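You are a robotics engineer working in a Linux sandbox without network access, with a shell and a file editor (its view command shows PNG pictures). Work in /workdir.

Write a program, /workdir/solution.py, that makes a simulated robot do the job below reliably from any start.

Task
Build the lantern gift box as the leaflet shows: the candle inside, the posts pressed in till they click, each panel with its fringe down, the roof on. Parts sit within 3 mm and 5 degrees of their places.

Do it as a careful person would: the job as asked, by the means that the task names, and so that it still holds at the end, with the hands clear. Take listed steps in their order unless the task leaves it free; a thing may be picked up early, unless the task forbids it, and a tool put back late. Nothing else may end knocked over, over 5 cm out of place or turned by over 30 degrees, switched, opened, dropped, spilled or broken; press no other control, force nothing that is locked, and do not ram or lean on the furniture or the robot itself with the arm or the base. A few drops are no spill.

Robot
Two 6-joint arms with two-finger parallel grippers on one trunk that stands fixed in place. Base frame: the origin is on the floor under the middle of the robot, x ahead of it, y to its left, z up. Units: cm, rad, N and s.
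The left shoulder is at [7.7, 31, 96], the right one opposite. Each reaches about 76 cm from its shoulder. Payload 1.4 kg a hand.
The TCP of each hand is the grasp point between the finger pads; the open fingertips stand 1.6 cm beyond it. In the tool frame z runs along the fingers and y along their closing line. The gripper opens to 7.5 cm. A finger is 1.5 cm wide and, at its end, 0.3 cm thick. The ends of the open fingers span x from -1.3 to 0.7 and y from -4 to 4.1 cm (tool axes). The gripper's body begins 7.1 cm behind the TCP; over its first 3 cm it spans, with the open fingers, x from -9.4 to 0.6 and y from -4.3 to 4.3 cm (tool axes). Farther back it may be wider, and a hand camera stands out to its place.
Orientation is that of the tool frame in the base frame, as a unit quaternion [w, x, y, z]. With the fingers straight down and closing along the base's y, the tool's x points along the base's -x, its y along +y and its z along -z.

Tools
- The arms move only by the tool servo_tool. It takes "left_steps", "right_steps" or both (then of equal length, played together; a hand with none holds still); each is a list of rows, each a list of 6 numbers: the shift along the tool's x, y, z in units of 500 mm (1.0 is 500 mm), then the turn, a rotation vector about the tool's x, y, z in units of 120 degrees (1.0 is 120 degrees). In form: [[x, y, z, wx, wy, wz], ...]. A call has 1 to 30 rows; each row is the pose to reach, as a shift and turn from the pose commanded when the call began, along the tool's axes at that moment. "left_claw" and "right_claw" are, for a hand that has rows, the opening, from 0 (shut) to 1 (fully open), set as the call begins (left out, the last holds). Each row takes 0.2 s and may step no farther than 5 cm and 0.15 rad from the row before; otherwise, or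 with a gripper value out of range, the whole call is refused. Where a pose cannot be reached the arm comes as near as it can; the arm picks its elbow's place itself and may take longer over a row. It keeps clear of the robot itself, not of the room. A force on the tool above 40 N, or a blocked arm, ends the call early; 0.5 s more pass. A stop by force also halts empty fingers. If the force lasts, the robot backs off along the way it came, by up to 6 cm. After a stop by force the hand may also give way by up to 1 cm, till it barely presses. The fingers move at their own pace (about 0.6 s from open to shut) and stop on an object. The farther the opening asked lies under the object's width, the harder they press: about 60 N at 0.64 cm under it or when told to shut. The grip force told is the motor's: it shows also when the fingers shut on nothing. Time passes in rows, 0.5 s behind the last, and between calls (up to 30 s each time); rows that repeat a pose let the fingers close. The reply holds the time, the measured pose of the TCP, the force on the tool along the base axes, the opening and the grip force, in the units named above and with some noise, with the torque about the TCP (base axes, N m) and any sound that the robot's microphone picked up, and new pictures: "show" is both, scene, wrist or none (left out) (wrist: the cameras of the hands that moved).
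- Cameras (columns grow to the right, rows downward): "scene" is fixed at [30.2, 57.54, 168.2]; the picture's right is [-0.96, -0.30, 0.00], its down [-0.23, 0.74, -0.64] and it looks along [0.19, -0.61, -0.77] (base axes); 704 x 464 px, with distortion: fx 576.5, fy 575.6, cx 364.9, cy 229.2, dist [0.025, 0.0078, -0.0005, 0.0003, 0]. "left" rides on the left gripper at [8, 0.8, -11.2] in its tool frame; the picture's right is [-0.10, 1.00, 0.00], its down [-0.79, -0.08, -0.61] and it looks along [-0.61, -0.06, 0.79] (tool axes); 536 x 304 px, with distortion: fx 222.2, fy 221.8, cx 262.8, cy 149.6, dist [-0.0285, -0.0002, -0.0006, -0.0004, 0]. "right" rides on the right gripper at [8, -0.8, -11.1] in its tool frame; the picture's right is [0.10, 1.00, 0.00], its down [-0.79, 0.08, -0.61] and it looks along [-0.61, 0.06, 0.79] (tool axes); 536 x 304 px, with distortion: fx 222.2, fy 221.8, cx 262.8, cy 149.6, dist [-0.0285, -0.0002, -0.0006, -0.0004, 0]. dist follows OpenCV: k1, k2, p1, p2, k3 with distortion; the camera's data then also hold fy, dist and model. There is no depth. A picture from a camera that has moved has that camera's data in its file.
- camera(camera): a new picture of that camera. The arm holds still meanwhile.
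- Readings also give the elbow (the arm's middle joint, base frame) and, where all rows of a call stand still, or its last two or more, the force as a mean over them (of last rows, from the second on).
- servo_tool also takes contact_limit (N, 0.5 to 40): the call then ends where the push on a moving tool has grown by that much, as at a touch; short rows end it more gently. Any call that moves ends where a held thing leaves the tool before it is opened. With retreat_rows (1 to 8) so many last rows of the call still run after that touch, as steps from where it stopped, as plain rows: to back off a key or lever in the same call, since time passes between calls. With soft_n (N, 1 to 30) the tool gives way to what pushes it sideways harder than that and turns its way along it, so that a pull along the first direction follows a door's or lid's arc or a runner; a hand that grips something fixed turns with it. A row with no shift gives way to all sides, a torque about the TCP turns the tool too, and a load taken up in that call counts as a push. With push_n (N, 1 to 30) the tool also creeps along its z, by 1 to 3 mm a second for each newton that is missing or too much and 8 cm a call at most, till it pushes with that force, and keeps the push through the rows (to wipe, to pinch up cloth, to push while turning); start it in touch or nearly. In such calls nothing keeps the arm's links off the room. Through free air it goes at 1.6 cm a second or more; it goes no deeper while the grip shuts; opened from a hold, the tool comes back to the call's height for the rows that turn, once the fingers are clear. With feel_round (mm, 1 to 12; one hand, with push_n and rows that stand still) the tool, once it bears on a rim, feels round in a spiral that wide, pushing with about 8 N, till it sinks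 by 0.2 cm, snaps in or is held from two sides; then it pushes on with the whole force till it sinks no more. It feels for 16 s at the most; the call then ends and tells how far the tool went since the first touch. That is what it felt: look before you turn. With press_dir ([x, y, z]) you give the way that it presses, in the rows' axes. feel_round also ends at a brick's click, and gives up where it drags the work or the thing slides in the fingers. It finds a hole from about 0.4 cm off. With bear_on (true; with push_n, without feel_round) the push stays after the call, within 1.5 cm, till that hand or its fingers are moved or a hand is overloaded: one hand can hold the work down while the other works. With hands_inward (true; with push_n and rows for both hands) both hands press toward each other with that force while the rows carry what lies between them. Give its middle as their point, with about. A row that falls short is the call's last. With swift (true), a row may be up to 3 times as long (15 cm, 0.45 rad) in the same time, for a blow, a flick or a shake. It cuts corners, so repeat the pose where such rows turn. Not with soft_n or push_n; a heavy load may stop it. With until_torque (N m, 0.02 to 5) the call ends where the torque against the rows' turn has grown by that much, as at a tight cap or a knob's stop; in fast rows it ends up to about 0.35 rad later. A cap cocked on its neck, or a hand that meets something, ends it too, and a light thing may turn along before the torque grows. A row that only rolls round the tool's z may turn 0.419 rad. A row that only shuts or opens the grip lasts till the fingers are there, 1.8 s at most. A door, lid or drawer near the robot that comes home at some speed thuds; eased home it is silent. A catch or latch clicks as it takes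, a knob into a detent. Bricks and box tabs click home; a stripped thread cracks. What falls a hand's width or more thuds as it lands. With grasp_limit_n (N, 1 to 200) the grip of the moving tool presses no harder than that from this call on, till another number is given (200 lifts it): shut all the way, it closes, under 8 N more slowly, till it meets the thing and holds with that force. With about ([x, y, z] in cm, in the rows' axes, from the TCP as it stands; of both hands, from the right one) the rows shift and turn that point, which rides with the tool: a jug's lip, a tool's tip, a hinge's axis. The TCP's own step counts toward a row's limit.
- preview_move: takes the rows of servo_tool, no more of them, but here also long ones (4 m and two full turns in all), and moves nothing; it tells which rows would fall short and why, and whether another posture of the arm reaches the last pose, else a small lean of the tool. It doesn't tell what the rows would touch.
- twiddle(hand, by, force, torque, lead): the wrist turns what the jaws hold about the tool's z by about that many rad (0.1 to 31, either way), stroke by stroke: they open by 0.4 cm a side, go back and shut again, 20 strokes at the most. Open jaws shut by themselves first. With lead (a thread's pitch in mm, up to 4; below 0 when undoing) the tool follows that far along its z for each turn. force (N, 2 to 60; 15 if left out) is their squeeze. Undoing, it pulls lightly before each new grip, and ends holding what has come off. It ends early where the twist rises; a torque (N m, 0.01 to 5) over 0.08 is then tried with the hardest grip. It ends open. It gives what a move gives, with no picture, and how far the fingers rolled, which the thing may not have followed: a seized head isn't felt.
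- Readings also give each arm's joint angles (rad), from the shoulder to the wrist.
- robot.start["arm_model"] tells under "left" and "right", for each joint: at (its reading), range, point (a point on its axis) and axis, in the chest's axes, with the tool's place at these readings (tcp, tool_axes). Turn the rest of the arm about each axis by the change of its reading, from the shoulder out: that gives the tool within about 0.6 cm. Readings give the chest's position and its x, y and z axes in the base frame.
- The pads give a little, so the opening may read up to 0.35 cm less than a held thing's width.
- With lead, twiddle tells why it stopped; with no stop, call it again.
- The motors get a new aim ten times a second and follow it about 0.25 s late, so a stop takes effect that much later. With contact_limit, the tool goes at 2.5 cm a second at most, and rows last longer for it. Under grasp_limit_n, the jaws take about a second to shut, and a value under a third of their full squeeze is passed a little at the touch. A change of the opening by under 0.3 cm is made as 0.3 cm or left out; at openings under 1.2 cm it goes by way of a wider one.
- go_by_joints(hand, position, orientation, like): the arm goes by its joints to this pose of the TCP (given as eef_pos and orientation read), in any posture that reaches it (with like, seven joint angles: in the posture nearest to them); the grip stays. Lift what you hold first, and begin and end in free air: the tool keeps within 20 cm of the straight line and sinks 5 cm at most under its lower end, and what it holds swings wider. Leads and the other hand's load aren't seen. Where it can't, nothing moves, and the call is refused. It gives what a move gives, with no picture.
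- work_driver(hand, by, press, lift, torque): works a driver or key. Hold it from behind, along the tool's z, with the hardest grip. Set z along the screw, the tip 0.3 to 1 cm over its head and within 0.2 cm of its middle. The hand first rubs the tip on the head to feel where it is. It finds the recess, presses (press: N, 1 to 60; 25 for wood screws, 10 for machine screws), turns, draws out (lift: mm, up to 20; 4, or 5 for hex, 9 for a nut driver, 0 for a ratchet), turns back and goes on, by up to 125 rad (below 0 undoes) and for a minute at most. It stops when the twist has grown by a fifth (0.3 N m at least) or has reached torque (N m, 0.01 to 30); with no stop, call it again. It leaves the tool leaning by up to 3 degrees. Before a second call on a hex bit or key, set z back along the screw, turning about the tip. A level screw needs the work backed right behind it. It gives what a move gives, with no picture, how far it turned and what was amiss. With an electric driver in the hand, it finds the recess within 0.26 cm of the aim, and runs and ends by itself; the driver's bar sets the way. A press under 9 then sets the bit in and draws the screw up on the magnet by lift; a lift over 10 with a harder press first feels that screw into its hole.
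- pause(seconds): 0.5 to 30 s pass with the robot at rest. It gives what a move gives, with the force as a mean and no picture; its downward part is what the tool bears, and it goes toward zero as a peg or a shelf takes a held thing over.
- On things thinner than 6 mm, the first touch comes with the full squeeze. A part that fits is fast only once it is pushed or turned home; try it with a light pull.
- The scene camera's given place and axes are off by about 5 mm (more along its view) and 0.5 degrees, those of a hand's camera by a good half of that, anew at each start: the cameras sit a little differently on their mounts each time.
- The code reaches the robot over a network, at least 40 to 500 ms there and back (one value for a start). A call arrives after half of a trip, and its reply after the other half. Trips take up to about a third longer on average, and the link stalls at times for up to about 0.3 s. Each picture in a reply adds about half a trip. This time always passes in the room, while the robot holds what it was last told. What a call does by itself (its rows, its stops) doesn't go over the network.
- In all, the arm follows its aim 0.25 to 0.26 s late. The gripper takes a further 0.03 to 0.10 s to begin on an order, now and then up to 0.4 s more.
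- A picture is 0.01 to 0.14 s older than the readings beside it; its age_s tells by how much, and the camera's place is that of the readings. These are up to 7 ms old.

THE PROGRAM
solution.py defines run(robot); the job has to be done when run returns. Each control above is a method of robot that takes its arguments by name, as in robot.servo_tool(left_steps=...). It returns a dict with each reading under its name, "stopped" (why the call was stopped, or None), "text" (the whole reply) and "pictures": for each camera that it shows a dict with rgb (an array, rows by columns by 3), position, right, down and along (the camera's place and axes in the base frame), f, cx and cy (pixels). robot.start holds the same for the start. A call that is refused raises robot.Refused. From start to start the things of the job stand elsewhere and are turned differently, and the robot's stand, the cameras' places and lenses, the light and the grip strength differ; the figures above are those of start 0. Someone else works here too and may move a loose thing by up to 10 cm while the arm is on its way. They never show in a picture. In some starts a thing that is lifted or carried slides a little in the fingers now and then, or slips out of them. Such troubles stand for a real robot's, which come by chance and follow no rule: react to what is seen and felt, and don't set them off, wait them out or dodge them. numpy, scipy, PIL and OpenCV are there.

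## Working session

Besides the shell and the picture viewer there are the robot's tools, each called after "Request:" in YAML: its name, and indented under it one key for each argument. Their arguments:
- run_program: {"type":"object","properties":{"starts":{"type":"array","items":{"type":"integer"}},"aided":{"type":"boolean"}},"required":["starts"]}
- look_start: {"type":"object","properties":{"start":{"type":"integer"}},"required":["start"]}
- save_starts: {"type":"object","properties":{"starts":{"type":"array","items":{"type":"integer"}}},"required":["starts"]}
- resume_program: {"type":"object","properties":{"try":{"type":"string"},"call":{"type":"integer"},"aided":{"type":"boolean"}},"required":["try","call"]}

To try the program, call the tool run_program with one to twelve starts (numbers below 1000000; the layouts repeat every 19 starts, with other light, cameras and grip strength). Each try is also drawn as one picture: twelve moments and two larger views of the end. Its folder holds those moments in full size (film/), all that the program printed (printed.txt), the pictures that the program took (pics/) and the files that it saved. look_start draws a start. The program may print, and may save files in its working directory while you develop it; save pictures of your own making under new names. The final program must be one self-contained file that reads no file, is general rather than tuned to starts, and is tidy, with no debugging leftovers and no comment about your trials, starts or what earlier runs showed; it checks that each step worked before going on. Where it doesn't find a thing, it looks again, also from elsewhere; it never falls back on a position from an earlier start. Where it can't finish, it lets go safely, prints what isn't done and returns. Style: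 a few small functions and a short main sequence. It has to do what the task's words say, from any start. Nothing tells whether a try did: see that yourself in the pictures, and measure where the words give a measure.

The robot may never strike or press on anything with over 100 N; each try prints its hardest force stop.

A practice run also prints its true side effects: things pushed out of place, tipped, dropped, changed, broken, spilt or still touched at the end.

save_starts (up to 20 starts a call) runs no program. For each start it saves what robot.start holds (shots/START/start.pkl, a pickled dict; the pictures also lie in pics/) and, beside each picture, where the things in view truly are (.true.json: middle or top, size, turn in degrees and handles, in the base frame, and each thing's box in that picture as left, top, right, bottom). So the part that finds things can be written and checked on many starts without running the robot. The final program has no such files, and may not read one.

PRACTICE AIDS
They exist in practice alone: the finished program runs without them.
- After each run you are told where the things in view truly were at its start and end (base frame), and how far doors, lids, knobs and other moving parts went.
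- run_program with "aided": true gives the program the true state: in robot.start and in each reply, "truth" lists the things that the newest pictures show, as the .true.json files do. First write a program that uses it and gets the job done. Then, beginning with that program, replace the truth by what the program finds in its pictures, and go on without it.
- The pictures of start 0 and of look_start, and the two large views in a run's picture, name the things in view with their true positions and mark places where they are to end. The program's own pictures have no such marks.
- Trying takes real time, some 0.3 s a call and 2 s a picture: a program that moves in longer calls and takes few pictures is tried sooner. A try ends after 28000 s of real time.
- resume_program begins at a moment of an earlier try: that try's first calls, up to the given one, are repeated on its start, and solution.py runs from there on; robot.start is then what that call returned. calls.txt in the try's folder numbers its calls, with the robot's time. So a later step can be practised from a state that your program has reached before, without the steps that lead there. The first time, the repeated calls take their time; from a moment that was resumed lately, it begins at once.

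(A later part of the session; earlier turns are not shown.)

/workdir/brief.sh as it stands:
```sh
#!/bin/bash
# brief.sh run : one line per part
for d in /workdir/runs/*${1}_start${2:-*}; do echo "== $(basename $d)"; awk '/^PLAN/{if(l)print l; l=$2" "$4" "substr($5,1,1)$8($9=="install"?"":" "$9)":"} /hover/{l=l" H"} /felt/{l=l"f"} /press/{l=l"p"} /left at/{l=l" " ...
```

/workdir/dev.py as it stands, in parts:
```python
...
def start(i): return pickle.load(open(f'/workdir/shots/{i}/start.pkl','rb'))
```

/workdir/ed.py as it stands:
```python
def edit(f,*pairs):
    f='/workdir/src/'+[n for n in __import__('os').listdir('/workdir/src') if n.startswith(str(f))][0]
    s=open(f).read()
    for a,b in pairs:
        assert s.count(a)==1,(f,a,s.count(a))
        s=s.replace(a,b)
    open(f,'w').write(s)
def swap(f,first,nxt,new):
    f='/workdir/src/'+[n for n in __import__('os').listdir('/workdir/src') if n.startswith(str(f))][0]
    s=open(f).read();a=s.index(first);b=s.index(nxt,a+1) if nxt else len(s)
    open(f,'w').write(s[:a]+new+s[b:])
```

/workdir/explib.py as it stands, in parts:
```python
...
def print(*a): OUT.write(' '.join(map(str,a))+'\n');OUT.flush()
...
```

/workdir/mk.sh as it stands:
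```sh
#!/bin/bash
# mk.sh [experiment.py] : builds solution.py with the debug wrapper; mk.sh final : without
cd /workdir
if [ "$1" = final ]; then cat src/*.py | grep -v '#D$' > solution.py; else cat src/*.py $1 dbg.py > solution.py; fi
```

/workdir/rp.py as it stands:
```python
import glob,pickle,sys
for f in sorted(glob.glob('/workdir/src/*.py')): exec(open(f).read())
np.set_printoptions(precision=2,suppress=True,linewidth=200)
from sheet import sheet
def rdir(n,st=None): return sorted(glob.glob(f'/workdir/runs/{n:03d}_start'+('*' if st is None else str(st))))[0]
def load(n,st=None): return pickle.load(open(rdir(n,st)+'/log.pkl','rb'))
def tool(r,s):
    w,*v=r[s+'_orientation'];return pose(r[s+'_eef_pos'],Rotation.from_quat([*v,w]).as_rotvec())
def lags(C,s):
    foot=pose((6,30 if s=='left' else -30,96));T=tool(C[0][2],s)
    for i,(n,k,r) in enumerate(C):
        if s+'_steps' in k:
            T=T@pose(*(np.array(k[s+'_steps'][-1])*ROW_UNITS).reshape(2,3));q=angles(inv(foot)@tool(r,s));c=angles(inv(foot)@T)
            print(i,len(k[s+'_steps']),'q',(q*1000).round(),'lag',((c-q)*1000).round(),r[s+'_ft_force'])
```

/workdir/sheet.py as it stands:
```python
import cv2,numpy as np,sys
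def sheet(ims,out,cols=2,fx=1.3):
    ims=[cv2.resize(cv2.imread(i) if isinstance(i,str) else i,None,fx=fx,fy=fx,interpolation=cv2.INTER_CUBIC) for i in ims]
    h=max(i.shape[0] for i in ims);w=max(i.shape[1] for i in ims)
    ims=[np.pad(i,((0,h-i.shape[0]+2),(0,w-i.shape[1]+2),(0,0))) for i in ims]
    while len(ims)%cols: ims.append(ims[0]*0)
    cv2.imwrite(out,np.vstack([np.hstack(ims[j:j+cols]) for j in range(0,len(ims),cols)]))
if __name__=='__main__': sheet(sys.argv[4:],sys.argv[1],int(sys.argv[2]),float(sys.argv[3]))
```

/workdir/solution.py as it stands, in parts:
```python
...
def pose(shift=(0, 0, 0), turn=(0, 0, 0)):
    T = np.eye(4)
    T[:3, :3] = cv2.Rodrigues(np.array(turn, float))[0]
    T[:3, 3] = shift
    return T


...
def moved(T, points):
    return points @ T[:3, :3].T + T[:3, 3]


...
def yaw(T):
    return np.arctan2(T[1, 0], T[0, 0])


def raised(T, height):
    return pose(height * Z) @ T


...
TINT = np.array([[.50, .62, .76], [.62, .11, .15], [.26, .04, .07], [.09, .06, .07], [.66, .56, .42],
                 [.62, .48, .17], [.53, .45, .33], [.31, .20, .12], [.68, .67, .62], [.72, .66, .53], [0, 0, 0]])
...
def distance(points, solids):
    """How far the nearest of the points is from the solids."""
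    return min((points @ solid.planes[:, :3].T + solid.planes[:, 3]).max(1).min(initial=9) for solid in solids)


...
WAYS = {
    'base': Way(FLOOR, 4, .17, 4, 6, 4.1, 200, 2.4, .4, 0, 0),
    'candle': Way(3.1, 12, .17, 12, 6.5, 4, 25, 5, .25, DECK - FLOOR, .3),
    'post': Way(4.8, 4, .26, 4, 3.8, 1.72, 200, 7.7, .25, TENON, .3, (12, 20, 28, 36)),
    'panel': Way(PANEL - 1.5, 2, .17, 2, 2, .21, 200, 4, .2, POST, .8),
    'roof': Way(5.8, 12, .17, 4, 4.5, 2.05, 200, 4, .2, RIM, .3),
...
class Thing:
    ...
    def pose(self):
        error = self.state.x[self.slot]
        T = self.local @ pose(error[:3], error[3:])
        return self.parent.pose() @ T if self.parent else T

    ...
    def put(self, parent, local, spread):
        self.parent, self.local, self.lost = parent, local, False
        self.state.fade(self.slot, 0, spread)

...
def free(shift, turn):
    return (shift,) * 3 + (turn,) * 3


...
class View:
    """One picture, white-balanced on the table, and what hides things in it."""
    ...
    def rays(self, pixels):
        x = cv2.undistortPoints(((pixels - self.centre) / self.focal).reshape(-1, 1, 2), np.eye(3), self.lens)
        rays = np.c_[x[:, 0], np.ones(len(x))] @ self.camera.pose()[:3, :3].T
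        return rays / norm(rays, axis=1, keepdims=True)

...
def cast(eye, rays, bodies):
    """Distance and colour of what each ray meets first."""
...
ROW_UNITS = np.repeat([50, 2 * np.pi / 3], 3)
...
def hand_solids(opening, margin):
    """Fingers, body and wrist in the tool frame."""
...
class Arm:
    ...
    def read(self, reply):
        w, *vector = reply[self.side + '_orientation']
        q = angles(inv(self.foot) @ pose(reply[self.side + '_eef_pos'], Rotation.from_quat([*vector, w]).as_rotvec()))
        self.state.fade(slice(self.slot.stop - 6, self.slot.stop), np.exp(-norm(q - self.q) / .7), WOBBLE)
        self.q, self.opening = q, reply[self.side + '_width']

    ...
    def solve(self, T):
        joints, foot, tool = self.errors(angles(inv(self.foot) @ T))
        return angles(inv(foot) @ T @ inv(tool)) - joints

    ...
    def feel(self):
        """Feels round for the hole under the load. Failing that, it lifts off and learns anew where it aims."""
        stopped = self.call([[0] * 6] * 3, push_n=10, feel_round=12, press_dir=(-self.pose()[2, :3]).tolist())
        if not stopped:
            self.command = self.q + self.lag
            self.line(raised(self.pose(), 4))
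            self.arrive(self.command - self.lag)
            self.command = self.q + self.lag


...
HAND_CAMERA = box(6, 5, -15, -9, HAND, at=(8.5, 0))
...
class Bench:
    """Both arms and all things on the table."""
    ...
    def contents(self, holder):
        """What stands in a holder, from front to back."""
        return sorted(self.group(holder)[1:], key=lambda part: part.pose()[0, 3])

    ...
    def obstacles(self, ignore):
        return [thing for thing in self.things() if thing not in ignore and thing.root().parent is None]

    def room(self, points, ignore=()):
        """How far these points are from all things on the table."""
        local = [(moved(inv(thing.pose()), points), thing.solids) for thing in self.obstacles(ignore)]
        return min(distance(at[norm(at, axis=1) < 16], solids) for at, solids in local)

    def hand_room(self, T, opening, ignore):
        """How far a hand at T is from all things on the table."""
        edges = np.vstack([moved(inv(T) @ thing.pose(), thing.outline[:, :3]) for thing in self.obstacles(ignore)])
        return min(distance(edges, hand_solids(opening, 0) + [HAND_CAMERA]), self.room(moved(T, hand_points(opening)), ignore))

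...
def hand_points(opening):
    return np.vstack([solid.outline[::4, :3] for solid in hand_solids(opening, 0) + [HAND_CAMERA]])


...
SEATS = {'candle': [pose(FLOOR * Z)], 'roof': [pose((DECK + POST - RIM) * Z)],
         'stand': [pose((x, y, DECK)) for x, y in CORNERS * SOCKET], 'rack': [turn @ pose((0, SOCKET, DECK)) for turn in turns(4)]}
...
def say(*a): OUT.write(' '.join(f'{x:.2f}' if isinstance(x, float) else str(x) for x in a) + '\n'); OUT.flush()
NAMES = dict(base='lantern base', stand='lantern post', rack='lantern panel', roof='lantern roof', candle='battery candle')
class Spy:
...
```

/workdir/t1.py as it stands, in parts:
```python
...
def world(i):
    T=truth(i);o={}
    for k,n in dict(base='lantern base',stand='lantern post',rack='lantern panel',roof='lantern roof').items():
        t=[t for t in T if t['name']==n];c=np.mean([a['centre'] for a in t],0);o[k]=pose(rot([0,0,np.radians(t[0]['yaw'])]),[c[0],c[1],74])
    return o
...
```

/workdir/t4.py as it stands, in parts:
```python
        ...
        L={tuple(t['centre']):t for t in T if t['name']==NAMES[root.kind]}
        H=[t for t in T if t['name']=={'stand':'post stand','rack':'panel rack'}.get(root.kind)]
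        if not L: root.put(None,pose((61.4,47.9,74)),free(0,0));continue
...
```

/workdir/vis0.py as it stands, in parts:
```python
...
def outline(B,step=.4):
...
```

```bash
cd /workdir; cat dry.py; echo ------; cat replay.py; python3 - <<'EOF'
import pickle
C=pickle.load(open('/workdir/runs/019_start87/log.pkl','rb'))[0]
for i in (20,21,289):
    n,k,r=C[i]; print(n,{a:(b if not a.endswith('steps') else len(b)) for a,b in k.items()}); print({a:b for a,b in r.items() if a not in('pictures','truth')})
EOF
```

```text
import pickle,numpy as np,sys
exec(open('solution.py').read().replace("'out.txt'","'/tmp/out.txt'").replace("'log.pkl'","'/tmp/log.pkl'"))
class Fake:
    start=pickle.load(open('shots/0/start.pkl','rb'))
    def servo_tool(s,**k):
        for a in k:
            if a.endswith('steps'):
                r=np.vstack([np.zeros(6),k[a]]);d=np.diff(r,axis=0)
                assert np.linalg.norm(d[:,:3],axis=1).max()*50<5 and np.linalg.norm(d[:,3:],axis=1).max()*2.09<.15
        return s.start
    def camera(s,**k): return s.start
run(Fake())
------
# replay.py folder : runs the current solution.py on the logged replies of that try, in /tmp/rp
import sys,os,pickle,runpy
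C=pickle.load(open(f'/workdir/runs/{sys.argv[1]}/log.pkl','rb'))[0]
class End(BaseException):pass
class R:
    start=C[0][2];i=0
    class Refused(Exception):pass
    def __getattr__(s,n):
        def f(**k):
            s.i+=1
            if s.i>=len(C) or C[s.i][0]!=n or set(k)!=set(C[s.i][1]):print('diverged/ended at',s.i,n,list(k));raise End
            return C[s.i][2]
        return f
os.makedirs('/tmp/rp',exist_ok=True);os.system('rm -f /tmp/rp/*');os.chdir('/tmp/rp')
try: runpy.run_path('/workdir/solution.py')['run'](R())
except End: pass
servo_tool {'left_steps': 13}
{'stopped': None, 'text': "clock: 60.5\nleft_eef_pos: [51.29, 6.88, 80.61]\nleft_orientation: [0.089, -0.348, 0.933, 0.012]\nleft_ft_force: [-2.0, 1.7, 0.4]\nleft_wrist_torque: [0.02, 0.03, -0.02]\nleft_width: 6.0\nleft_grip_force: 0.1\nleft_joint angles: [0.442, 1.059, 0.0, 0.902, 1.07, 1.716, 1.148]\nleft_elbow: [28.58, 19.31, 108.89]\nright_eef_pos: [20.68, -52.46, 100.16]\nright_orientation: [0.154, 0.395, 0.899, -0.113]\nright_ft_force: [0.2, 0.1, 0.7]\nright_wrist_torque: [-0.03, 0.04, 0.0]\nright_width: 7.5\nright_grip_force: 0.1\nright_joint angles: [-0.948, -0.201, 0.0, 1.925, 1.033, 1.609, -0.126]\nright_elbow: [4.12, -27.29, 121.9]\nleft joints allow a turn about the tool's z of: [3.316, -0.873]\nchest position: [-0.01, -0.01, 96.01]\nchest axes: [[1.0, 0.0, 0.0], [0.0, 1.0, 0.0], [0.0, 0.0, 1.0]]", 'clock': 60.5, 'left_eef_pos': [51.29, 6.88, 80.61], 'left_orientation': [0.089, -0.348, 0.933, 0.012], 'left_ft_force': [-2.0, 1.7, 0.4], 'left_wrist_torque': [0.02, 0.03, -0.02], 'left_width': 6.0, 'left_grip_force': 0.1, 'left_joint angles': [0.442, 1.059, 0.0, 0.902, 1.07, 1.716, 1.148], 'left_elbow': [28.58, 19.31, 108.89], 'right_eef_pos': [20.68, -52.46, 100.16], 'right_orientation': [0.154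, 0.395, 0.899, -0.113], 'right_ft_force': [0.2, 0.1, 0.7], 'right_wrist_torque': [-0.03, 0.04, 0.0], 'right_width': 7.5, 'right_grip_force': 0.1, 'right_joint angles': [-0.948, -0.201, 0.0, 1.925, 1.033, 1.609, -0.126], 'right_elbow': [4.12, -27.29, 121.9], "left joints allow a turn about the tool's z of": [3.316, -0.873], 'chest position': [-0.01, -0.01, 96.01], 'chest axes': [[1.0, 0.0, 0.0], [0.0, 1.0, 0.0], [0.0, 0.0, 1.0]]}
servo_tool {'left_steps': 1, 'show': 'wrist'}
{'stopped': None, 'text': "clock: 61.4\nleft_eef_pos: [51.29, 6.88, 80.63]\nleft_orientation: [0.089, -0.348, 0.933, 0.012]\nleft_ft_force: [-1.5, 0.4, 0.8]\nleft_mean force: [-0.62, 0.05, 0.47]\nleft_wrist_torque: [0.05, -0.01, -0.03]\nleft_width: 6.0\nleft_grip_force: 0.0\nleft_joint angles: [0.442, 1.059, 0.0, 0.902, 1.07, 1.716, 1.148]\nleft_elbow: [28.58, 19.31, 108.89]\nright_eef_pos: [20.68, -52.46, 100.16]\nright_orientation: [0.154, 0.395, 0.899, -0.113]\nright_ft_force: [0.5, 1.5, -0.1]\nright_mean force: [0.28, 0.48, -0.22]\nright_wrist_torque: [-0.05, 0.0, -0.03]\nright_width: 7.5\nright_grip_force: 0.1\nright_joint angles: [-0.948, -0.201, 0.0, 1.925, 1.033, 1.609, -0.126]\nright_elbow: [4.12, -27.29, 121.9]\nleft joints allow a turn about the tool's z of: [3.316, -0.873]\nchest position: [-0.01, -0.01, 96.01]\nchest axes: [[1.0, 0.0, 0.0], [0.0, 1.0, 0.0], [0.0, 0.0, 1.0]]", 'clock': 61.4, 'left_eef_pos': [51.29, 6.88, 80.63], 'left_orientation': [0.089, -0.348, 0.933, 0.012], 'left_ft_force': [-1.5, 0.4, 0.8], 'left_mean force': [-0.62, 0.05, 0.47], 'left_wrist_torque': [0.05, -0.01, -0.03], 'left_width': 6.0, 'left_grip_force': 0.0, 'left_joint angles': [0.442, 1.059, 0.0, 0.902, 1.07, 1.716, 1.148], 'left_elbow': [28.58, 19.31, 108.89], 'right_eef_pos': [20.68, -52.46, 100.16], 'right_orientation':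 [0.154, 0.395, 0.899, -0.113], 'right_ft_force': [0.5, 1.5, -0.1], 'right_mean force': [0.28, 0.48, -0.22], 'right_wrist_torque': [-0.05, 0.0, -0.03], 'right_width': 7.5, 'right_grip_force': 0.1, 'right_joint angles': [-0.948, -0.201, 0.0, 1.925, 1.033, 1.609, -0.126], 'right_elbow': [4.12, -27.29, 121.9], "left joints allow a turn about the tool's z of": [3.316, -0.873], 'chest position': [-0.01, -0.01, 96.01], 'chest axes': [[1.0, 0.0, 0.0], [0.0, 1.0, 0.0], [0.0, 0.0, 1.0]]}
servo_tool {'right_steps': 23}
{'stopped': 'stopped in row 5 (right hand): the held thing left the tool; the commanded pose is now the measured one', 'text': "clock: 597.8\nleft_eef_pos: [21.94, 52.09, 100.37]\nleft_orientation: [0.157, -0.462, 0.869, 0.085]\nleft_ft_force: [-0.9, 0.2, -0.1]\nleft_wrist_torque: [-0.01, 0.0, 0.0]\nleft_width: 2.01\nleft_grip_force: 0.2\nleft_joint angles: [-0.941, -0.161, 0.0, 1.878, 1.065, 1.587, 0.035]\nleft_elbow: [4.69, 28.19, 122.1]\nright_eef_pos: [57.06, -36.84, 91.95]\nright_orientation: [0.14, 0.118, 0.982, -0.041]\nright_ft_force: [2.8, -1.0, -0.4]\nright_wrist_torque: [0.02, 0.04, 0.0]\nright_width: 0.0\nright_grip_force: 43.9\nright_joint angles: [-0.117, 1.044, 0.0, 0.489, 1.328, 1.653, 0.112]\nright_elbow: [30.61, -32.91, 109.29]\nright joints allow a turn about the tool's z of: [1.92, -2.094]\nchest position: [-0.01, -0.01, 96.01]\nchest axes: [[1.0, 0.0, 0.0], [0.0, 1.0, 0.0], [0.0, 0.0, 1.0]]\nstopped in row 5 (right hand): the held thing left the tool; the commanded pose is now the measured one", 'clock': 597.8, 'left_eef_pos': [21.94, 52.09, 100.37], 'left_orientation': [0.157, -0.462, 0.869, 0.085], 'left_ft_force': [-0.9, 0.2, -0.1], 'left_wrist_torque': [-0.01, 0.0, 0.0], 'left_width': 2.01, 'left_grip_force': 0.2, 'left_joint angles': [-0.941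, -0.161, 0.0, 1.878, 1.065, 1.587, 0.035], 'left_elbow': [4.69, 28.19, 122.1], 'right_eef_pos': [57.06, -36.84, 91.95], 'right_orientation': [0.14, 0.118, 0.982, -0.041], 'right_ft_force': [2.8, -1.0, -0.4], 'right_wrist_torque': [0.02, 0.04, 0.0], 'right_width': 0.0, 'right_grip_force': 43.9, 'right_joint angles': [-0.117, 1.044, 0.0, 0.489, 1.328, 1.653, 0.112], 'right_elbow': [30.61, -32.91, 109.29], "right joints allow a turn about the tool's z of": [1.92, -2.094], 'chest position': [-0.01, -0.01, 96.01], 'chest axes': [[1.0, 0.0, 0.0], [0.0, 1.0, 0.0], [0.0, 0.0, 1.0]], 'stopped in row 5 (right hand)': 'the held thing left the tool; the commanded pose is now the measured one'}
```

```bash
cd /workdir; python3 - <<'EOF'
from ed import *
edit(5,("        return min(distance(at[norm(at, axis=1) < 16], solids) for at, solids in local)","        return min((distance(at[norm(at, axis=1) < 16], solids) for at, solids in local), default=9)"),
("""        edges = np.vstack([moved(inv(T) @ thing.pose(), thing.outline[:, :3]) for thing in self.obstacles(ignore)])
        return min(distance(edges, hand_solids(opening, 0) + [HAND_CAMERA]), self.room(moved(T, hand_points(opening)), ignore))""",
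"""        edges = [moved(inv(T) @ thing.pose(), thing.outline[:, :3]) for thing in self.obstacles(ignore)]
        inward = distance(np.vstack(edges), hand_solids(opening, 0) + [HAND_CAMERA]) if edges else 9
        return min(inward, self.room(moved(T, hand_points(opening)), ignore))"""))
EOF
cat > mock.py <<'EOF'
# mock.py layout [event ...] : flow test of solution.py on an ideal kinematic world. events: drop:KIND:NTH:CALLS_AFTER  move:KIND:CALL:dx:dy
import sys,os,json,glob,pickle,runpy,copy
exec(open('/workdir/rp.py').read().replace('from sheet import sheet',''))
say=lambda *a:None
st=int(sys.argv[1]);EV=[a.split(':') for a in sys.argv[2:]]
NAMES = dict(base='lantern base', stand='lantern post', rack='lantern panel', roof='lantern roof', candle='battery candle')
class Robot:
    class Refused(Exception):pass
    def __init__(s):
        s.start=pickle.load(open(f'/workdir/shots/{st%19}/start.pkl','rb'));s.w=w=Bench(s);s.n=0;s.count={};s.since=0
        T=sum([json.load(open(f))['things'] for f in glob.glob(f'/workdir/shots/{st%19}/pics/*.true.json')],[])
        for root in w.loose:
            L={tuple(t['centre']):t for t in T if t['name']==NAMES[root.kind]};H=[t for t in T if t['name']=={'stand':'post stand','rack':'panel rack'}.get(root.kind)]
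            if not L: root.put(None,pose((61.4,47.9,74)),free(0,0));continue
            c=H[0]['centre'] if H else np.mean(list(L),0);root.put(None,pose((c[0],c[1],74),Z*np.radians(list(L.values())[0]['yaw'])),free(0,0))
        s.cmd={a.side:a.pose() for a in w.arms};s.r={k:v for k,v in s.start.items() if k!='pictures'}
    def picture(s,name):
        p=dict(s.start['pictures'][name]);cam=s.w.camera if name=='scene' else [a for a in s.w.arms if a.side==name][0].camera
        v=View(p,cam,[]);h,wd=p['rgb'].shape[:2];px=np.stack(np.meshgrid(np.arange(wd),np.arange(h)),-1).reshape(-1,2).astype(float)
        key='_rays'+name;T=cam.pose()
        if not hasattr(s,key): setattr(s,key,v.rays(px)@T[:3,:3])
        _,c=cast(T[:3,3],getattr(s,key)@T[:3,:3].T,[(t.solids,t.pose()) for t in s.w.all]+[(hand_solids(a.opening,0),a.pose()) for a in s.w.arms])
        p.update(rgb=(cv2.GaussianBlur(TINT[c].reshape(h,wd,3),(0,0),.7)*255).astype(np.uint8),position=T[:3,3],right=T[:3,0],down=T[:3,1],along=T[:3,2]);return p
    def camera(s,camera): s.n+=1;return dict(stopped=None,text='',pictures={camera:s.picture(camera)})
    def seat(s,part,T):
        k={'post':'stand','panel':'rack'}.get(part.kind,part.kind)
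        for S in SEATS.get(k,[]):
            if norm((s.w.base.pose()@S-T)[:2,3])<.6: return s.w.base,S
        for holder,S in s.homes:
            if holder.parts[0].kind==part.kind and norm((holder.pose()@S-T)[:2,3])<.6: return holder,S
        return None,pose((*T[:2,3],74+1.25*(part.kind=='post')),yaw(T)*Z)
    def release(s,a):
        part=a.load;h,S=s.seat(part,part.pose());part.put(h,S,free(0,0));a.load=None
    def servo_tool(s,show=None,**k):
        s.n+=1;w=s.w;a=[a for a in w.arms if a.side+'_steps' in k][0];rows=np.array(k[a.side+'_steps'],float)*ROW_UNITS;r=dict(s.r,stopped=None,text='',clock=s.n)
        if not hasattr(s,'homes'): s.homes=[(p.parent,p.local) for p in w.posts+w.panels]
        d=np.diff(np.vstack([np.zeros(6),rows]),axis=0);assert len(rows)<=30 and norm(d[:,:3],axis=1).max()<5 and norm(d[:,3:],axis=1).max()<.16,'row too long'
        claw=k.get(a.side+'_claw')
        if claw is not None:
            assert 0<=claw<=1
            if a.load and claw: s.release(a)
            a.opening=claw*7.5
            if not claw:
                for t in w.all:
                    if t.kind in WAYS and (norm(moved(t.pose(),WAYS[t.kind].grip*Z)-a.pose()[:3,3])<(1.5 if t.kind!='base' else 5.5)) and not a.load and (t.kind!='base' or a.pose()[2,3]<78.5):
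                        s.holder=t.parent if t.parent is not w.base else None;t.put(a,inv(a.pose())@t.pose(),free(0,0));a.load=t;a.opening=WAYS[t.kind].width;s.z0=t.pose()[2,3]
                        s.count[t.kind]=s.count.get(t.kind,0)+1;s.since=s.n
        c0=s.cmd[a.side]
        for row in rows:
            s.cmd[a.side]=T=c0@pose(row[:3],row[3:]);before=a.load and a.load.pose();a.q=a.solve(T)
            if a.load:
                P=a.load.pose()
                if s.holder and P[2,3]<s.z0+.5 and norm((P-before)[:2,3])>.15: s.holder.local=pose((P-before)[:3,3]*(1,1,0))@s.holder.local
                if P[2,3]>s.z0+2: s.holder=None
                h,S=s.seat(a.load,P);S=h.pose()@S if h else S
                if 'feel_round' in k: a.q=a.solve(raised(T,S[2,3]-P[2,3]));s.cmd[a.side]=a.pose();r['heard']='snap'
                elif P[2,3]<S[2,3]:
                    a.q=a.solve(raised(T,S[2,3]-P[2,3]))
                    if a.load.kind=='post' and P[2,3]<S[2,3]-.5: r['heard']='snap'
        for e in EV:
            if e[0]=='drop' and a.load and a.load.kind==e[1] and s.count[e[1]]==int(e[2]) and s.n==s.since+int(e[3]):
                s.release(a);a.opening=0;r['stopped']='the held thing left the tool; the commanded pose is now the measured one';s.cmd[a.side]=a.pose()
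            if e[0]=='move' and s.n==int(e[2]): t=getattr(w,e[1]);t.local=pose((float(e[3]),float(e[4]),0))@t.local
        T=a.pose();q=Rotation.from_matrix(T[:3,:3]).as_quat();new={a.side+'_eef_pos':T[:3,3],a.side+'_orientation':[q[3],*q[:3]],a.side+'_width':a.opening};s.r.update(new);r.update(new)
        if show: r['pictures']={a.side:s.picture(a.side)}
        return r
d=f'/tmp/mock{st}';os.makedirs(d,exist_ok=True);os.system(f'rm -f {d}/*');os.chdir(d)
R=Robot();runpy.run_path('/workdir/solution.py')['run'](R)
print(st,EV,'installed',len(R.w.contents(R.w.base)),'calls',R.n)
if os.path.exists('out.txt'): os.system("grep -E 'PLAN|TROUBLE' out.txt | awk '/^PLAN/{printf \"%s %s %s%s %s|\",$2,$4,substr($5,1,1),$8,$9} /^TRO/{printf \"%s|\",$0}'; echo")
EOF
./mk.sh; (time python3 mock.py 0 > /tmp/a.txt 2>&1 &) ; time python3 mock.py 13 2>&1 | tail -20; sleep 3; tail -20 /tmp/a.txt
```

```text
16 base l10 carry|35 candle l20 install|55 post r50 drag|70 post l20 install|94 post r25 install|117 post l30 install|141 post r45 drag|157 post r45 install|178 panel l10 install|200 panel l10 install|221 panel l10 install|242 panel l10 install|263 roof r20 install|
13 [] installed 10 calls 288
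16 base r10 carry|33 candle l40 carry|52 candle l10 install|72 post r15 install|95 post r15 install|116 post r15 install|137 post r20 install|158 panel l10 install|180 panel l10 install|201 panel l15 install|222 panel l20 install|243 roof r15 install|
0 [] installed 10 calls 267
real	1m44.365s
user	2m3.439s
sys	0m0.873s

real	2m50.594s
user	2m59.960s
sys	0m1.093s
```

Request:
run_program:
  starts: [95,97,100,102,108,109,107,113]
  aided: true

```text
start 95: the program ran to its end; ended at 788 s after 343 calls; force stops 0; side effects: none; picture: runs/021_start95/film.png
truly, at the start (base frame, cm): lantern base middle [44.3, 1.0, 75.2], turned -176.0 degrees; battery candle middle [67.0, 26.8, 76.8], turned -160.0 degrees; lantern panel middle [46.0, 23.7, 79.6], turned -121.0 degrees; lantern panel middle [49.2, 21.8, 79.6], turned -121.0 degrees; lantern panel middle [52.3, 19.8, 79.6], turned -121.0 degrees; lantern panel middle [55.5, 17.9, 79.6], turned -121.0 degrees; lantern roof middle [55.3, -38.9, 77.5], turned 16.0 degrees; lantern post middle [48.0, -12.9, 80.5], turned -98.0 degrees; lantern post middle [53.5, -13.7, 80.5], turned -98.0 degrees; lantern post middle [47.2, -18.5, 80.5], turned -98.0 degrees; lantern post middle [52.7, -19.3, 80.5], turned -98.0 degrees; panel rack middle [50.8, 20.8, 75.2], turned -121.0 degrees; yellow gift soap middle [49.0, 71.5, 75.6], turned 0.0 degrees
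truly, at the end (base frame, cm): lantern base middle [36.2, 1.0, 75.2], turned -180.0 degrees; battery candle middle [36.3, 1.0, 78.5], turned -127.0 degrees; lantern panel middle [40.9, 1.0, 81.2], turned 90.0 degrees; lantern panel middle [36.1, 5.7, 81.2], turned -180.0 degrees; lantern panel middle [31.7, 1.0, 81.2], turned 90.0 degrees; lantern panel middle [36.3, -3.6, 81.2], turned -180.0 degrees; lantern roof middle [36.3, 1.1, 89.1], turned 90.0 degrees; lantern post middle [31.6, 5.6, 80.7], turned 0.0 degrees; lantern post middle [31.6, -3.6, 80.7], turned 0.0 degrees; lantern post middle [40.8, -3.5, 80.7], turned -90.0 degrees; lantern post middle [40.8, 5.7, 80.7], turned 0.0 degrees; yellow gift soap middle [49.0, 71.5, 75.6], turned 0.0 degrees

start 97: the program ran to its end; ended at 1394 s after 650 calls; force stops 0; side effects: ln panel0 is still touched; picture: runs/021_start97/film.png
truly, at the start (base frame, cm): lantern base middle [52.3, -7.2, 75.2], turned -86.0 degrees; battery candle middle [43.7, 11.1, 76.8], turned -104.0 degrees; lantern panel middle [52.1, 11.5, 79.6], turned -79.0 degrees; lantern panel middle [55.7, 12.2, 79.6], turned -79.0 degrees; lantern panel middle [59.3, 12.9, 79.6], turned -79.0 degrees; lantern panel middle [63.0, 13.6, 79.6], turned -79.0 degrees; lantern roof middle [55.7, -43.5, 77.5], turned -15.0 degrees; lantern post middle [38.8, -23.8, 80.5], turned -73.0 degrees; lantern post middle [44.1, -22.2, 80.5], turned -73.0 degrees; lantern post middle [40.4, -29.2, 80.5], turned -73.0 degrees; lantern post middle [45.7, -27.6, 80.5], turned -73.0 degrees; post stand middle [42.2, -25.7, 75.1], turned -73.0 degrees; yellow gift soap middle [39.0, 61.5, 75.6], turned 0.0 degrees; red gift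 tray right inner wall middle [37.0, 71.7, 74.1], turned to 0.0 degrees (shut 90.0, open 0.0); red gift tray right wall top middle [37.0, 74.5, 74.1], turned to 0.0 degrees (shut 90.0, open 0.0); red gift tray right front ear middle [27.4, 77.0, 74.1], turned to 0.0 degrees (shut 90.0, open 0.0)
truly, at the end (base frame, cm): lantern base middle [22.1, 44.9, 88.5], turned 56.0 degrees; lantern panel middle [20.7, 50.4, 97.0], turned 56.0 degrees; lantern panel middle [21.4, 43.3, 95.9], turned -35.0 degrees; lantern panel middle [27.4, 44.2, 93.9], turned 56.0 degrees; lantern panel middle [26.1, 50.3, 92.2], turned -35.0 degrees; lantern roof middle [55.7, -43.5, 77.5], turned -15.0 degrees; lantern post middle [24.9, 40.5, 95.3], turned 56.0 degrees; lantern post middle [17.4, 45.7, 95.6], turned 56.0 degrees; lantern post middle [22.2, 52.7, 91.9], turned 57.0 degrees; lantern post middle [29.7, 47.4, 91.6], turned 56.0 degrees; yellow gift soap middle [39.0, 61.5, 75.6], turned 0.0 degrees; red gift tray right inner wall middle [37.0, 71.7, 74.1], turned to 0.0 degrees (shut 90.0, open 0.0); red gift tray right wall top middle [37.0, 74.5, 74.1], turned to 0.0 degrees (shut 90.0, open 0.0); red gift tray right outer wall middle [37.0, 77.3, 74.1], turned to 0.0 degrees (shut 90.0, open 0.0); red gift tray right back ear middle [46.6, 77.0, 74.1], turned to 0.0 degrees (shut 90.0, open 0.0); post stand middle [41.3, -24.0, 75.1], turned -69.0 degrees
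truly, parts that move: red gift tray right inner wall turns from 90 (shut) to 0 (open) degrees: 0 at the start, 0 to 0 on the way, 0 at the end; red gift tray right wall top turns from 90 (shut) to 0 (open) degrees: 0 at the start, 0 to 0 on the way, 0 at the end; red gift tray right front ear turns from 90 (shut) to 0 (open) degrees: 0 at the start, 0 to 0 on the way, 0 at the end; red gift tray right outer wall turns from 90 (shut) to 0 (open) degrees: 0 at the start, 0 to 0 on the way, 0 at the end; red gift tray right back ear turns from 90 (shut) to 0 (open) degrees: 0 at the start, 0 to 0 on the way, 0 at the end
Stopped: the base has moved. Not done: panel, roof.

start 100: the program ran to its end; ended at 1682 s after 857 calls; force stops 0; side effects: none; picture: runs/021_start100/film.png
truly, at the start (base frame, cm): lantern base middle [62.2, 24.2, 75.2], turned -20.0 degrees; battery candle middle [61.4, 47.9, 76.8], turned -128.0 degrees; lantern panel middle [38.4, 43.7, 79.6], turned -108.0 degrees; lantern panel middle [41.9, 42.5, 79.6], turned -108.0 degrees; lantern panel middle [45.4, 41.4, 79.6], turned -108.0 degrees; lantern panel middle [49.0, 40.2, 79.6], turned -108.0 degrees; lantern roof middle [48.1, -13.7, 77.5], turned -105.0 degrees; lantern post middle [34.9, 18.5, 80.5], turned -93.0 degrees; lantern post middle [40.5, 18.2, 80.5], turned -93.0 degrees; lantern post middle [34.7, 12.9, 80.5], turned -93.0 degrees; lantern post middle [40.3, 12.7, 80.5], turned -93.0 degrees; post stand middle [37.6, 15.6, 75.1], turned -93.0 degrees; panel rack middle [43.7, 41.9, 75.2], turned -108.0 degrees
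truly, at the end (base frame, cm): lantern base middle [33.5, 25.9, 75.2], turned -115.0 degrees; battery candle middle [33.4, 25.9, 78.5], turned -150.0 degrees; lantern panel middle [35.4, 30.1, 81.2], turned 155.0 degrees; lantern panel middle [31.5, 21.8, 81.2], turned 154.0 degrees; lantern panel middle [44.9, 28.6, 75.5], turned 172.0 degrees; lantern roof middle [48.1, -13.7, 77.5], turned -105.0 degrees; lantern post middle [35.6, 19.8, 80.7], turned -114.0 degrees; lantern post middle [31.3, 32.1, 80.7], turned -115.0 degrees; lantern post middle [39.6, 28.1, 80.7], turned -115.0 degrees; panel rack middle [43.5, 42.0, 75.2], turned -107.0 degrees
Stopped: the panel does not go in. Not done: panel, roof.

start 102: the program ran to its end; ended at 645 s after 313 calls; force stops 0; side effects: none; picture: runs/021_start102/film.png
truly, at the start (base frame, cm): lantern base middle [36.3, 10.5, 75.2], turned 78.0 degrees; battery candle middle [56.8, 19.4, 76.8], turned 104.0 degrees; lantern panel middle [38.2, 25.4, 79.6], turned -82.0 degrees; lantern panel middle [41.9, 25.9, 79.6], turned -82.0 degrees; lantern panel middle [45.6, 26.4, 79.6], turned -82.0 degrees; lantern panel middle [49.2, 27.0, 79.6], turned -82.0 degrees; lantern roof middle [46.0, -20.6, 77.5], turned 124.0 degrees; lantern post middle [48.9, 1.5, 80.5], turned -70.0 degrees; lantern post middle [54.1, 3.4, 80.5], turned -70.0 degrees; lantern post middle [50.8, -3.7, 80.5], turned -70.0 degrees; lantern post middle [56.0, -1.9, 80.5], turned -70.0 degrees; panel rack middle [43.7, 26.2, 75.2], turned -82.0 degrees; post stand middle [52.5, -0.2, 75.1], turned -70.0 degrees
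truly, at the end (base frame, cm): lantern base middle [34.8, 2.0, 75.2], turned 90.0 degrees; battery candle middle [34.8, 2.0, 78.5], turned 71.0 degrees; lantern panel middle [30.2, 2.0, 81.2], turned -90.0 degrees; lantern panel middle [34.7, -2.6, 81.2], turned 0.0 degrees; lantern panel middle [39.4, 1.9, 81.2], turned -90.0 degrees; lantern panel middle [34.7, 6.6, 81.2], turned 0.0 degrees; lantern roof middle [34.8, 2.0, 89.1], turned 180.0 degrees; lantern post middle [30.2, 6.6, 80.7], turned -89.0 degrees; lantern post middle [30.2, -2.6, 80.7], turned -180.0 degrees; lantern post middle [39.4, -2.6, 80.7], turned -90.0 degrees; lantern post middle [39.4, 6.6, 80.7], turned -90.0 degrees; panel rack middle [43.6, 26.1, 75.2], turned -82.0 degrees

start 108: the program ran to its end; ended at 1731 s after 867 calls; force stops 0; side effects: none; picture: runs/021_start108/film.png
truly, at the start (base frame, cm): lantern base middle [41.6, 4.3, 75.2], turned 178.0 degrees; battery candle middle [58.7, 30.3, 76.8], turned 28.0 degrees; lantern panel middle [40.5, 27.2, 79.6], turned -118.0 degrees; lantern panel middle [43.7, 25.5, 79.6], turned -118.0 degrees; lantern panel middle [47.0, 23.8, 79.6], turned -118.0 degrees; lantern panel middle [50.3, 22.0, 79.6], turned -118.0 degrees; lantern roof middle [41.9, -30.4, 77.5], turned 146.0 degrees; lantern post middle [63.5, 0.3, 80.5], turned -94.0 degrees; lantern post middle [69.1, -0.1, 80.5], turned -94.0 degrees; lantern post middle [63.1, -5.3, 80.5], turned -94.0 degrees; lantern post middle [68.7, -5.7, 80.5], turned -94.0 degrees; panel rack middle [45.4, 24.6, 75.2], turned -118.0 degrees; yellow gift soap middle [44.0, 76.5, 75.6], turned 0.0 degrees
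truly, at the end (base frame, cm): lantern base middle [30.9, 0.5, 75.2], turned 165.0 degrees; battery candle middle [30.8, 0.4, 78.5], turned -48.0 degrees; lantern panel middle [32.1, 4.9, 81.2], turned 165.0 degrees; lantern panel middle [26.5, 1.7, 81.2], turned 75.0 degrees; lantern panel middle [29.7, -3.9, 81.2], turned 165.0 degrees; lantern panel middle [34.9, 28.3, 75.6], turned -172.0 degrees; lantern roof middle [41.9, -30.4, 77.5], turned 146.0 degrees; lantern post middle [36.5, 3.7, 80.7], turned -15.0 degrees; lantern post middle [34.1, -5.2, 80.7], turned -15.0 degrees; lantern post middle [25.2, -2.8, 80.7], turned -15.0 degrees; lantern post middle [27.6, 6.1, 80.7], turned -15.0 degrees; yellow gift soap middle [44.0, 76.5, 75.6], turned 0.0 degrees; panel rack middle [45.2, 24.7, 75.2], turned -118.0 degrees
Stopped: the panel does not go in. Not done: panel, roof.

start 109: the program ran to its end; ended at 871 s after 348 calls; force stops 0; side effects: none; picture: runs/021_start109/film.png
truly, at the start (base frame, cm): lantern base middle [52.0, 9.1, 75.2], turned -173.0 degrees; battery candle middle [68.2, 34.4, 76.8], turned -138.0 degrees; lantern panel middle [47.4, 31.7, 79.6], turned -118.0 degrees; lantern panel middle [50.6, 29.9, 79.6], turned -118.0 degrees; lantern panel middle [53.9, 28.2, 79.6], turned -118.0 degrees; lantern panel middle [57.2, 26.4, 79.6], turned -118.0 degrees; lantern roof middle [52.6, -26.3, 77.5], turned -46.0 degrees; lantern post middle [50.3, -6.6, 80.5], turned -80.0 degrees; lantern post middle [55.8, -5.7, 80.5], turned -80.0 degrees; lantern post middle [51.2, -12.2, 80.5], turned -80.0 degrees; lantern post middle [56.7, -11.2, 80.5], turned -80.0 degrees; panel rack middle [52.3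, 29.1, 75.2], turned -118.0 degrees; yellow gift soap middle [44.0, 76.5, 75.6], turned 0.0 degrees
truly, at the end (base frame, cm): lantern base middle [33.2, -4.1, 75.2], turned 90.0 degrees; battery candle middle [33.1, -4.0, 78.5], turned 160.0 degrees; lantern panel middle [37.8, -4.0, 81.2], turned 90.0 degrees; lantern panel middle [33.1, 0.5, 81.2], turned -180.0 degrees; lantern panel middle [28.6, -4.1, 81.2], turned 90.0 degrees; lantern panel middle [33.3, -8.7, 81.2], turned -180.0 degrees; lantern roof middle [33.3, -4.0, 89.1], turned 0.0 degrees; lantern post middle [37.8, 0.6, 80.7], turned -90.0 degrees; lantern post middle [28.6, -8.7, 80.7], turned 1.0 degrees; lantern post middle [37.8, -8.6, 80.7], turned -179.0 degrees; lantern post middle [28.6, 0.5, 80.7], turned 0.0 degrees

start 107: the program ran to its end; ended at 716 s after 318 calls; force stops 0; side effects: none; picture: runs/021_start107/film.png
truly, at the start (base frame, cm): lantern base middle [46.7, -5.0, 75.2], turned -5.0 degrees; battery candle middle [61.0, 18.4, 76.8], turned 91.0 degrees; lantern panel middle [40.5, 14.5, 79.6], turned -77.0 degrees; lantern panel middle [44.1, 15.3, 79.6], turned -77.0 degrees; lantern panel middle [47.7, 16.1, 79.6], turned -77.0 degrees; lantern panel middle [51.3, 17.0, 79.6], turned -77.0 degrees; lantern roof middle [65.5, -4.8, 77.5], turned 5.0 degrees; lantern post middle [54.2, -18.2, 80.5], turned -117.0 degrees; lantern post middle [59.1, -20.7, 80.5], turned -117.0 degrees; lantern post middle [51.6, -23.1, 80.5], turned -117.0 degrees; lantern post middle [56.6, -25.7, 80.5], turned -117.0 degrees; yellow gift soap middle [44.0, 66.5, 75.6], turned 0.0 degrees; panel rack middle [45.9, 15.7, 75.2], turned -77.0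 degrees; red gift tray right inner wall middle [42.0, 76.7, 74.1], turned to 0.0 degrees (shut 90.0, open 0.0)
truly, at the end (base frame, cm): lantern base middle [36.4, -2.8, 75.2], turned 1.0 degrees; battery candle middle [36.4, -2.8, 78.5], turned 87.0 degrees; lantern panel middle [36.3, 1.8, 81.2], turned 1.0 degrees; lantern panel middle [31.8, -2.9, 81.2], turned -89.0 degrees; lantern panel middle [36.5, -7.5, 81.2], turned 1.0 degrees; lantern panel middle [41.1, -2.8, 81.2], turned -89.0 degrees; lantern roof middle [36.4, -2.9, 89.1], turned 1.0 degrees; lantern post middle [41.1, -7.3, 80.7], turned -89.0 degrees; lantern post middle [31.9, -7.5, 80.7], turned 1.0 degrees; lantern post middle [41.0, 1.9, 80.7], turned -89.0 degrees; lantern post middle [31.8, 1.7, 80.7], turned 1.0 degrees
truly, parts that move: red gift tray right inner wall turns from 90 (shut) to 0 (open) degrees: 0 at the start, 0 to 0 on the way, 0 at the end; red gift tray right front ear turns from 90 (shut) to 0 (open) degrees: 0 at the start, 0 to 0 on the way, 0 at the end; red gift tray right wall top turns from 90 (shut) to 0 (open) degrees: 0 at the start, 0 to 0 on the way, 0 at the end; red gift tray right outer wall turns from 90 (shut) to 0 (open) degrees: 0 at the start, 0 to 0 on the way, 0 at the end

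start 113: the program ran to its end; ended at 597 s after 283 calls; force stops 0; side effects: none; picture: runs/021_start113/film.png
truly, at the start (base frame, cm): lantern base middle [68.0, -7.3, 75.2], turned -85.0 degrees; battery candle middle [51.5, -11.9, 76.8], turned 79.0 degrees; lantern panel middle [45.8, 10.9, 79.6], turned -74.0 degrees; lantern panel middle [49.4, 11.9, 79.6], turned -74.0 degrees; lantern panel middle [52.9, 12.9, 79.6], turned -74.0 degrees; lantern panel middle [56.5, 13.8, 79.6], turned -74.0 degrees; lantern roof middle [60.1, -44.7, 77.5], turned -171.0 degrees; lantern post middle [45.5, -23.4, 80.5], turned -59.0 degrees; lantern post middle [50.3, -20.5, 80.5], turned -59.0 degrees; lantern post middle [48.3, -28.2, 80.5], turned -59.0 degrees; lantern post middle [53.2, -25.4, 80.5], turned -59.0 degrees; post stand middle [49.3, -24.4, 75.1], turned -59.0 degrees; yellow gift soap middle [49.0, 61.5, 75.6], turned 0.0 degrees; red gift tray right inner wall middle [47.0, 71.7, 74.1], turned to 0.0 degrees (shut 90.0, open 0.0); red gift tray right front ear middle [37.4, 77.0, 74.1], turned to 0.0 degrees (shut 90.0, open 0.0); panel rack middle [51.1, 12.4, 75.2], turned -74.0 degrees
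truly, at the end (base frame, cm): lantern base middle [35.5, 0.9, 75.2], turned 0.0 degrees; battery candle middle [35.6, 1.0, 78.5], turned 141.0 degrees; lantern panel middle [31.0, 0.9, 81.2], turned -90.0 degrees; lantern panel middle [35.5, -3.7, 81.2], turned 0.0 degrees; lantern panel middle [40.2, 0.9, 81.2], turned -90.0 degrees; lantern panel middle [35.6, 5.6, 81.2], turned 0.0 degrees; lantern roof middle [35.6, 0.9, 89.1], turned -90.0 degrees; lantern post middle [30.9, -3.6, 80.7], turned 0.0 degrees; lantern post middle [40.2, 5.5, 80.7], turned -1.0 degrees; lantern post middle [40.1, -3.7, 80.7], turned 0.0 degrees; lantern post middle [31.0, 5.6, 80.7], turned 0.0 degrees
truly, parts that move: red gift tray right inner wall turns from 90 (shut) to 0 (open) degrees: 0 at the start, 0 to 0 on the way, 0 at the end; red gift tray right front ear turns from 90 (shut) to 0 (open) degrees: 0 at the start, 0 to 0 on the way, 0 at the end; red gift tray right wall top turns from 90 (shut) to 0 (open) degrees: 0 at the start, 0 to 0 on the way, 0 at the end; red gift tray right outer wall turns from 90 (shut) to 0 (open) degrees: 0 at the start, 0 to 0 on the way, 0 at the end
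```

```bash
cd /workdir; ./brief.sh 021; python3 ev.py 021 | cut -c1-130
```

```text
== 021_start100
17 base l25 carry:|   ! 31 stopped in row 7 (left hand): the held thing left the tool; the commanded pose is now the measured one|TROUBLE the base slipped out|36 base l20 carry:|55 candle l40 carry:|76 candle l10: H 0.85|96 post l15: H Hfpp 0.92|128 post l15: Hfpp 0.90|152 post l15: Hpp 0.99|174 post l15: Hf 1.00|194 panel l10: H 0.96|217 panel l10: H H H 0.81|254 panel l10: H 1.00|276 panel l10: H H H H H H H H H H|TROUBLE the panel does not go in|395 panel l10: H H H H H H H H H H|TROUBLE the panel does not go in|592 panel l10: H H H H|TROUBLE the base has moved|682 panel l10: H H H H H H H H H H|TROUBLE the panel does not go in|calls 858 clock None cpu 228.96|
== 021_start102
16 base r10 carry:|34 candle l20: H 0.90|61 post l25 drag:|74 post l15: Hfp 0.97|98 post l15: Hpp 0.99|120 post l25: Hf 0.86|141 post l15 drag:|154 post l20: Hp 1.00|177 panel l10: H 1.00|202 panel l10: H 0.89|226 panel l10: H H H 0.83|262 panel l10: H 0.91|284 roof r10: H 0.92|calls 314 clock None cpu 71.74|
== 021_start107
16 base r10 carry:|34 candle l35 carry:|54 candle l10: H 0.91|74 post r15: Hf 0.99|98 post r20: Hf 0.97|121 post r20: Hfpp 0.99|145 post r30: Hf Hf 1.00|174 panel l10: H 1.00|203 panel l10: H 1.00|225 panel l25: H 0.90|246 panel l25: H 1.00|268 roof r50 carry:|289 roof r10: H 0.86|calls 319 clock None cpu 77.21|
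== 021_start108
16 base l10 carry:|   ! 30 stopped in row 3 (left hand): the held thing left the tool; the commanded pose is now the measured one|TROUBLE the base slipped out|33 base r10 carry:|53 candle l20: H 0.86|79 post r50 drag:|96 post r30: Hf 0.98|117 post r25: Hf 0.99|141 post r35: Hp 1.00|166 post r60 drag:|179 post r40: Hf Hfppp 1.00|211 panel l10: H 0.91|238 panel l10: H 0.91|260 panel l10: H H 0.94|291 panel l10: H H H H H H H H H H|TROUBLE the panel does not go in|372 panel l10: H H H H H H|TROUBLE the base has moved|469 panel l10: H H H H H H H H H H|TROUBLE the panel does not go in|663 panel l10: H H H H H H H H H H|TROUBLE the panel does not go in|calls 868 clock None cpu 286.18|
== 021_start109
16 base l10 carry:|35 candle l50 carry:|56 candle l10:|TROUBLE the candle is not between the fingers|66 candle l10: H 0.96|86 post r15: Hf 0.98|114 post r15: Hfp 0.96|139 post r25: Hf 0.98|160 post r25: Hfppp 0.97|185 panel l20: H H H 0.94|224 panel l10: H 0.94|249 panel l10: H H 0.97|282 panel l25: H H 1.00|319 roof r10: H 0.92|calls 349 clock None cpu 80.11|
== 021_start113
16 base r50 carry:|35 candle r10: H 0.88|57 post r15: Hf 0.97|81 post r15: Hp 0.96|104 post r15: Hf 0.97|127 post r15: Hf 0.98|147 panel l10: H 0.92|171 panel l15: H H 0.97|205 panel l15: H 0.91|226 panel l30: H 0.97|250 roof r25: H 0.87|calls 284 clock None cpu 58.30|
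== 021_start95
16 base l10 carry:|36 candle l45 carry:|54 candle l10:|TROUBLE the candle is not between the fingers|64 candle l10: H 0.86|87 post r15: Hf 0.96|112 post r15: Hfp 0.99|134 post r15: Hf 0.99|160 post r20: Hf 1.00|184 panel l10 drag:|199 panel l10: H 0.94|222 panel l10: H 0.95|247 panel l15: H 0.94|272 panel l10 drag:|286 panel l15: H 0.97|312 roof r20: H 0.88|calls 344 clock None cpu 69.42|
== 021_start97
16 base r30 carry:|35 candle l10: H 0.85|64 post r15 drag:|80 post r15 drag:|93 post l15: Hf Hpp 0.99|131 post l15: Hpp 0.99|155 post l15: Hp 0.97|182 post r15 drag:|197 post r25: Hpp 1.00|220 panel l15 drag:|236 panel l10: H 0.88|260 panel l10: H 0.91|284 panel l20: H 0.84|305 panel l10 drag:|318 panel l10: H H H H H H H H H H|TROUBLE the panel does not go in|387 panel l10: H H H H H H H H H H|TROUBLE the panel does not go in|460 panel l10: H H H H H H H H H H|TROUBLE the panel does not go in|553 panel l10: H H H H|TROUBLE the base has moved|TROUBLE out of reach|TROUBLE out of reach|TROUBLE out of reach|TROUBLE out of reach|calls 651 clock None cpu 167.98|
021_start100
    LEFT 31
    slide candle 88 [-0.02  0.01  0.55  0.03  0.02  0.06]
    slide panel 232 [ 0.11  0.01  0.41  0.    0.83 -0.2 ]
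    slide panel 715 [-0.05 -0.02 -0.02  0.   -5.42 -0.17]
    slide panel 726 [ 0.13 -0.01  0.04 -0.28 -5.12  0.27]
    slide panel 757 [ 0.03 -0.01  0.29 -0.09 -0.3  -0.09]
    slide panel 776 [-0.32 -0.01  0.06 -0.01 -8.8  -0.23]
    slide panel 810 [ 0.06 -0.01 -0.08  0.54  2.38  0.01]
021_start102
    slide roof 296 [ 0.09 -0.02 -0.04  0.37 -0.58  3.74]
021_start107
    slide panel 193 [ 0.16 -0.    0.44  0.05 -2.03  0.06]
021_start108
    LEFT 30
    MOVED lantern base 463-464 [31.2  2.6]->[30.1  1.4] yaw 170.0->170.0
    MOVED battery candle 463-464 [31.   2.6]->[30.   1.4] yaw -43.0->-43.0
    slide candle 67 [ 0.42  0.01  0.69 -0.25 -2.6   0.14]
    slide panel 225 [ 0.18  0.    0.53 -0.06 -1.28  0.05]
    slide panel 369 [-0.05  0.   -0.11  0.31 -5.28 -0.55]
    slide panel 483 [ 0.04  0.   -0.09  0.12  2.06 -0.04]
    slide panel 487 [ 0.13  0.    0.12 -0.38  7.    0.14]
    slide panel 489 [-0.01 -0.01 -0.13 -0.47  5.61 -1.47]
    slide panel 829 [ 0.12  0.01  0.44 -0.05 -0.59 -0.27]
021_start109
021_start113
    slide base 27 [ 0.01  0.   -0.01  0.02 -3.25  0.07]
021_start95
    MOVED panel rack 194-195 [50.9 20.6]->[47.9 22.6] yaw -121.0->-120.0
021_start97
    MOVED panel rack 231-232 [56.6 12.6]->[46.6 10.8] yaw -81.0->-81.0
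    MOVED lantern base 611-612 [32.4 24.8]->[33.6 25. ] yaw 1.0->1.0
    MOVED lantern base 638-639 [28.2 47.7]->[30.4 48.5] yaw -125.0->-139.0
    MOVED battery candle 638-639 [30.  43.3]->[31.2 43.7] yaw -16.0->-23.0
    MOVED lantern base 644-645 [34.8 45.4]->[35.  10.6] yaw -120.0->121.0
    MOVED lantern base 645-646 [35.  10.6]->[40.6  8.6] yaw 121.0->138.0
    MOVED battery candle 645-646 [36.4 14.3]->[40.9 12.6] yaw 57.0->72.0
    MOVED lantern base 646-647 [40.6  8.6]->[42.3  7.7] yaw 138.0->138.0
    MOVED battery candle 646-647 [40.9 12.6]->[42.5 11.7] yaw 72.0->75.0
    slide panel 332 [ 0.2  -0.01  0.34 -0.04  5.17 -0.21]
    slide panel 445 [ 0.2  -0.07 -0.13 -0.48  3.27  0.03]
    slide panel 457 [ 0.31 -0.02 -0.07 -0.32  1.98 -0.53]
    slide panel 460 [ 0.18  0.    0.16  0.07  2.04 -0.11]
    slide panel 467 [ 0.11  0.01 -0.25  0.13  2.46  0.12]
    slide panel 474 [-0.01  0.01 -0.5   0.03 -0.43  0.23]
    slide panel 489 [-0.05  0.02 -0.3   0.1   1.53  0.07]
```

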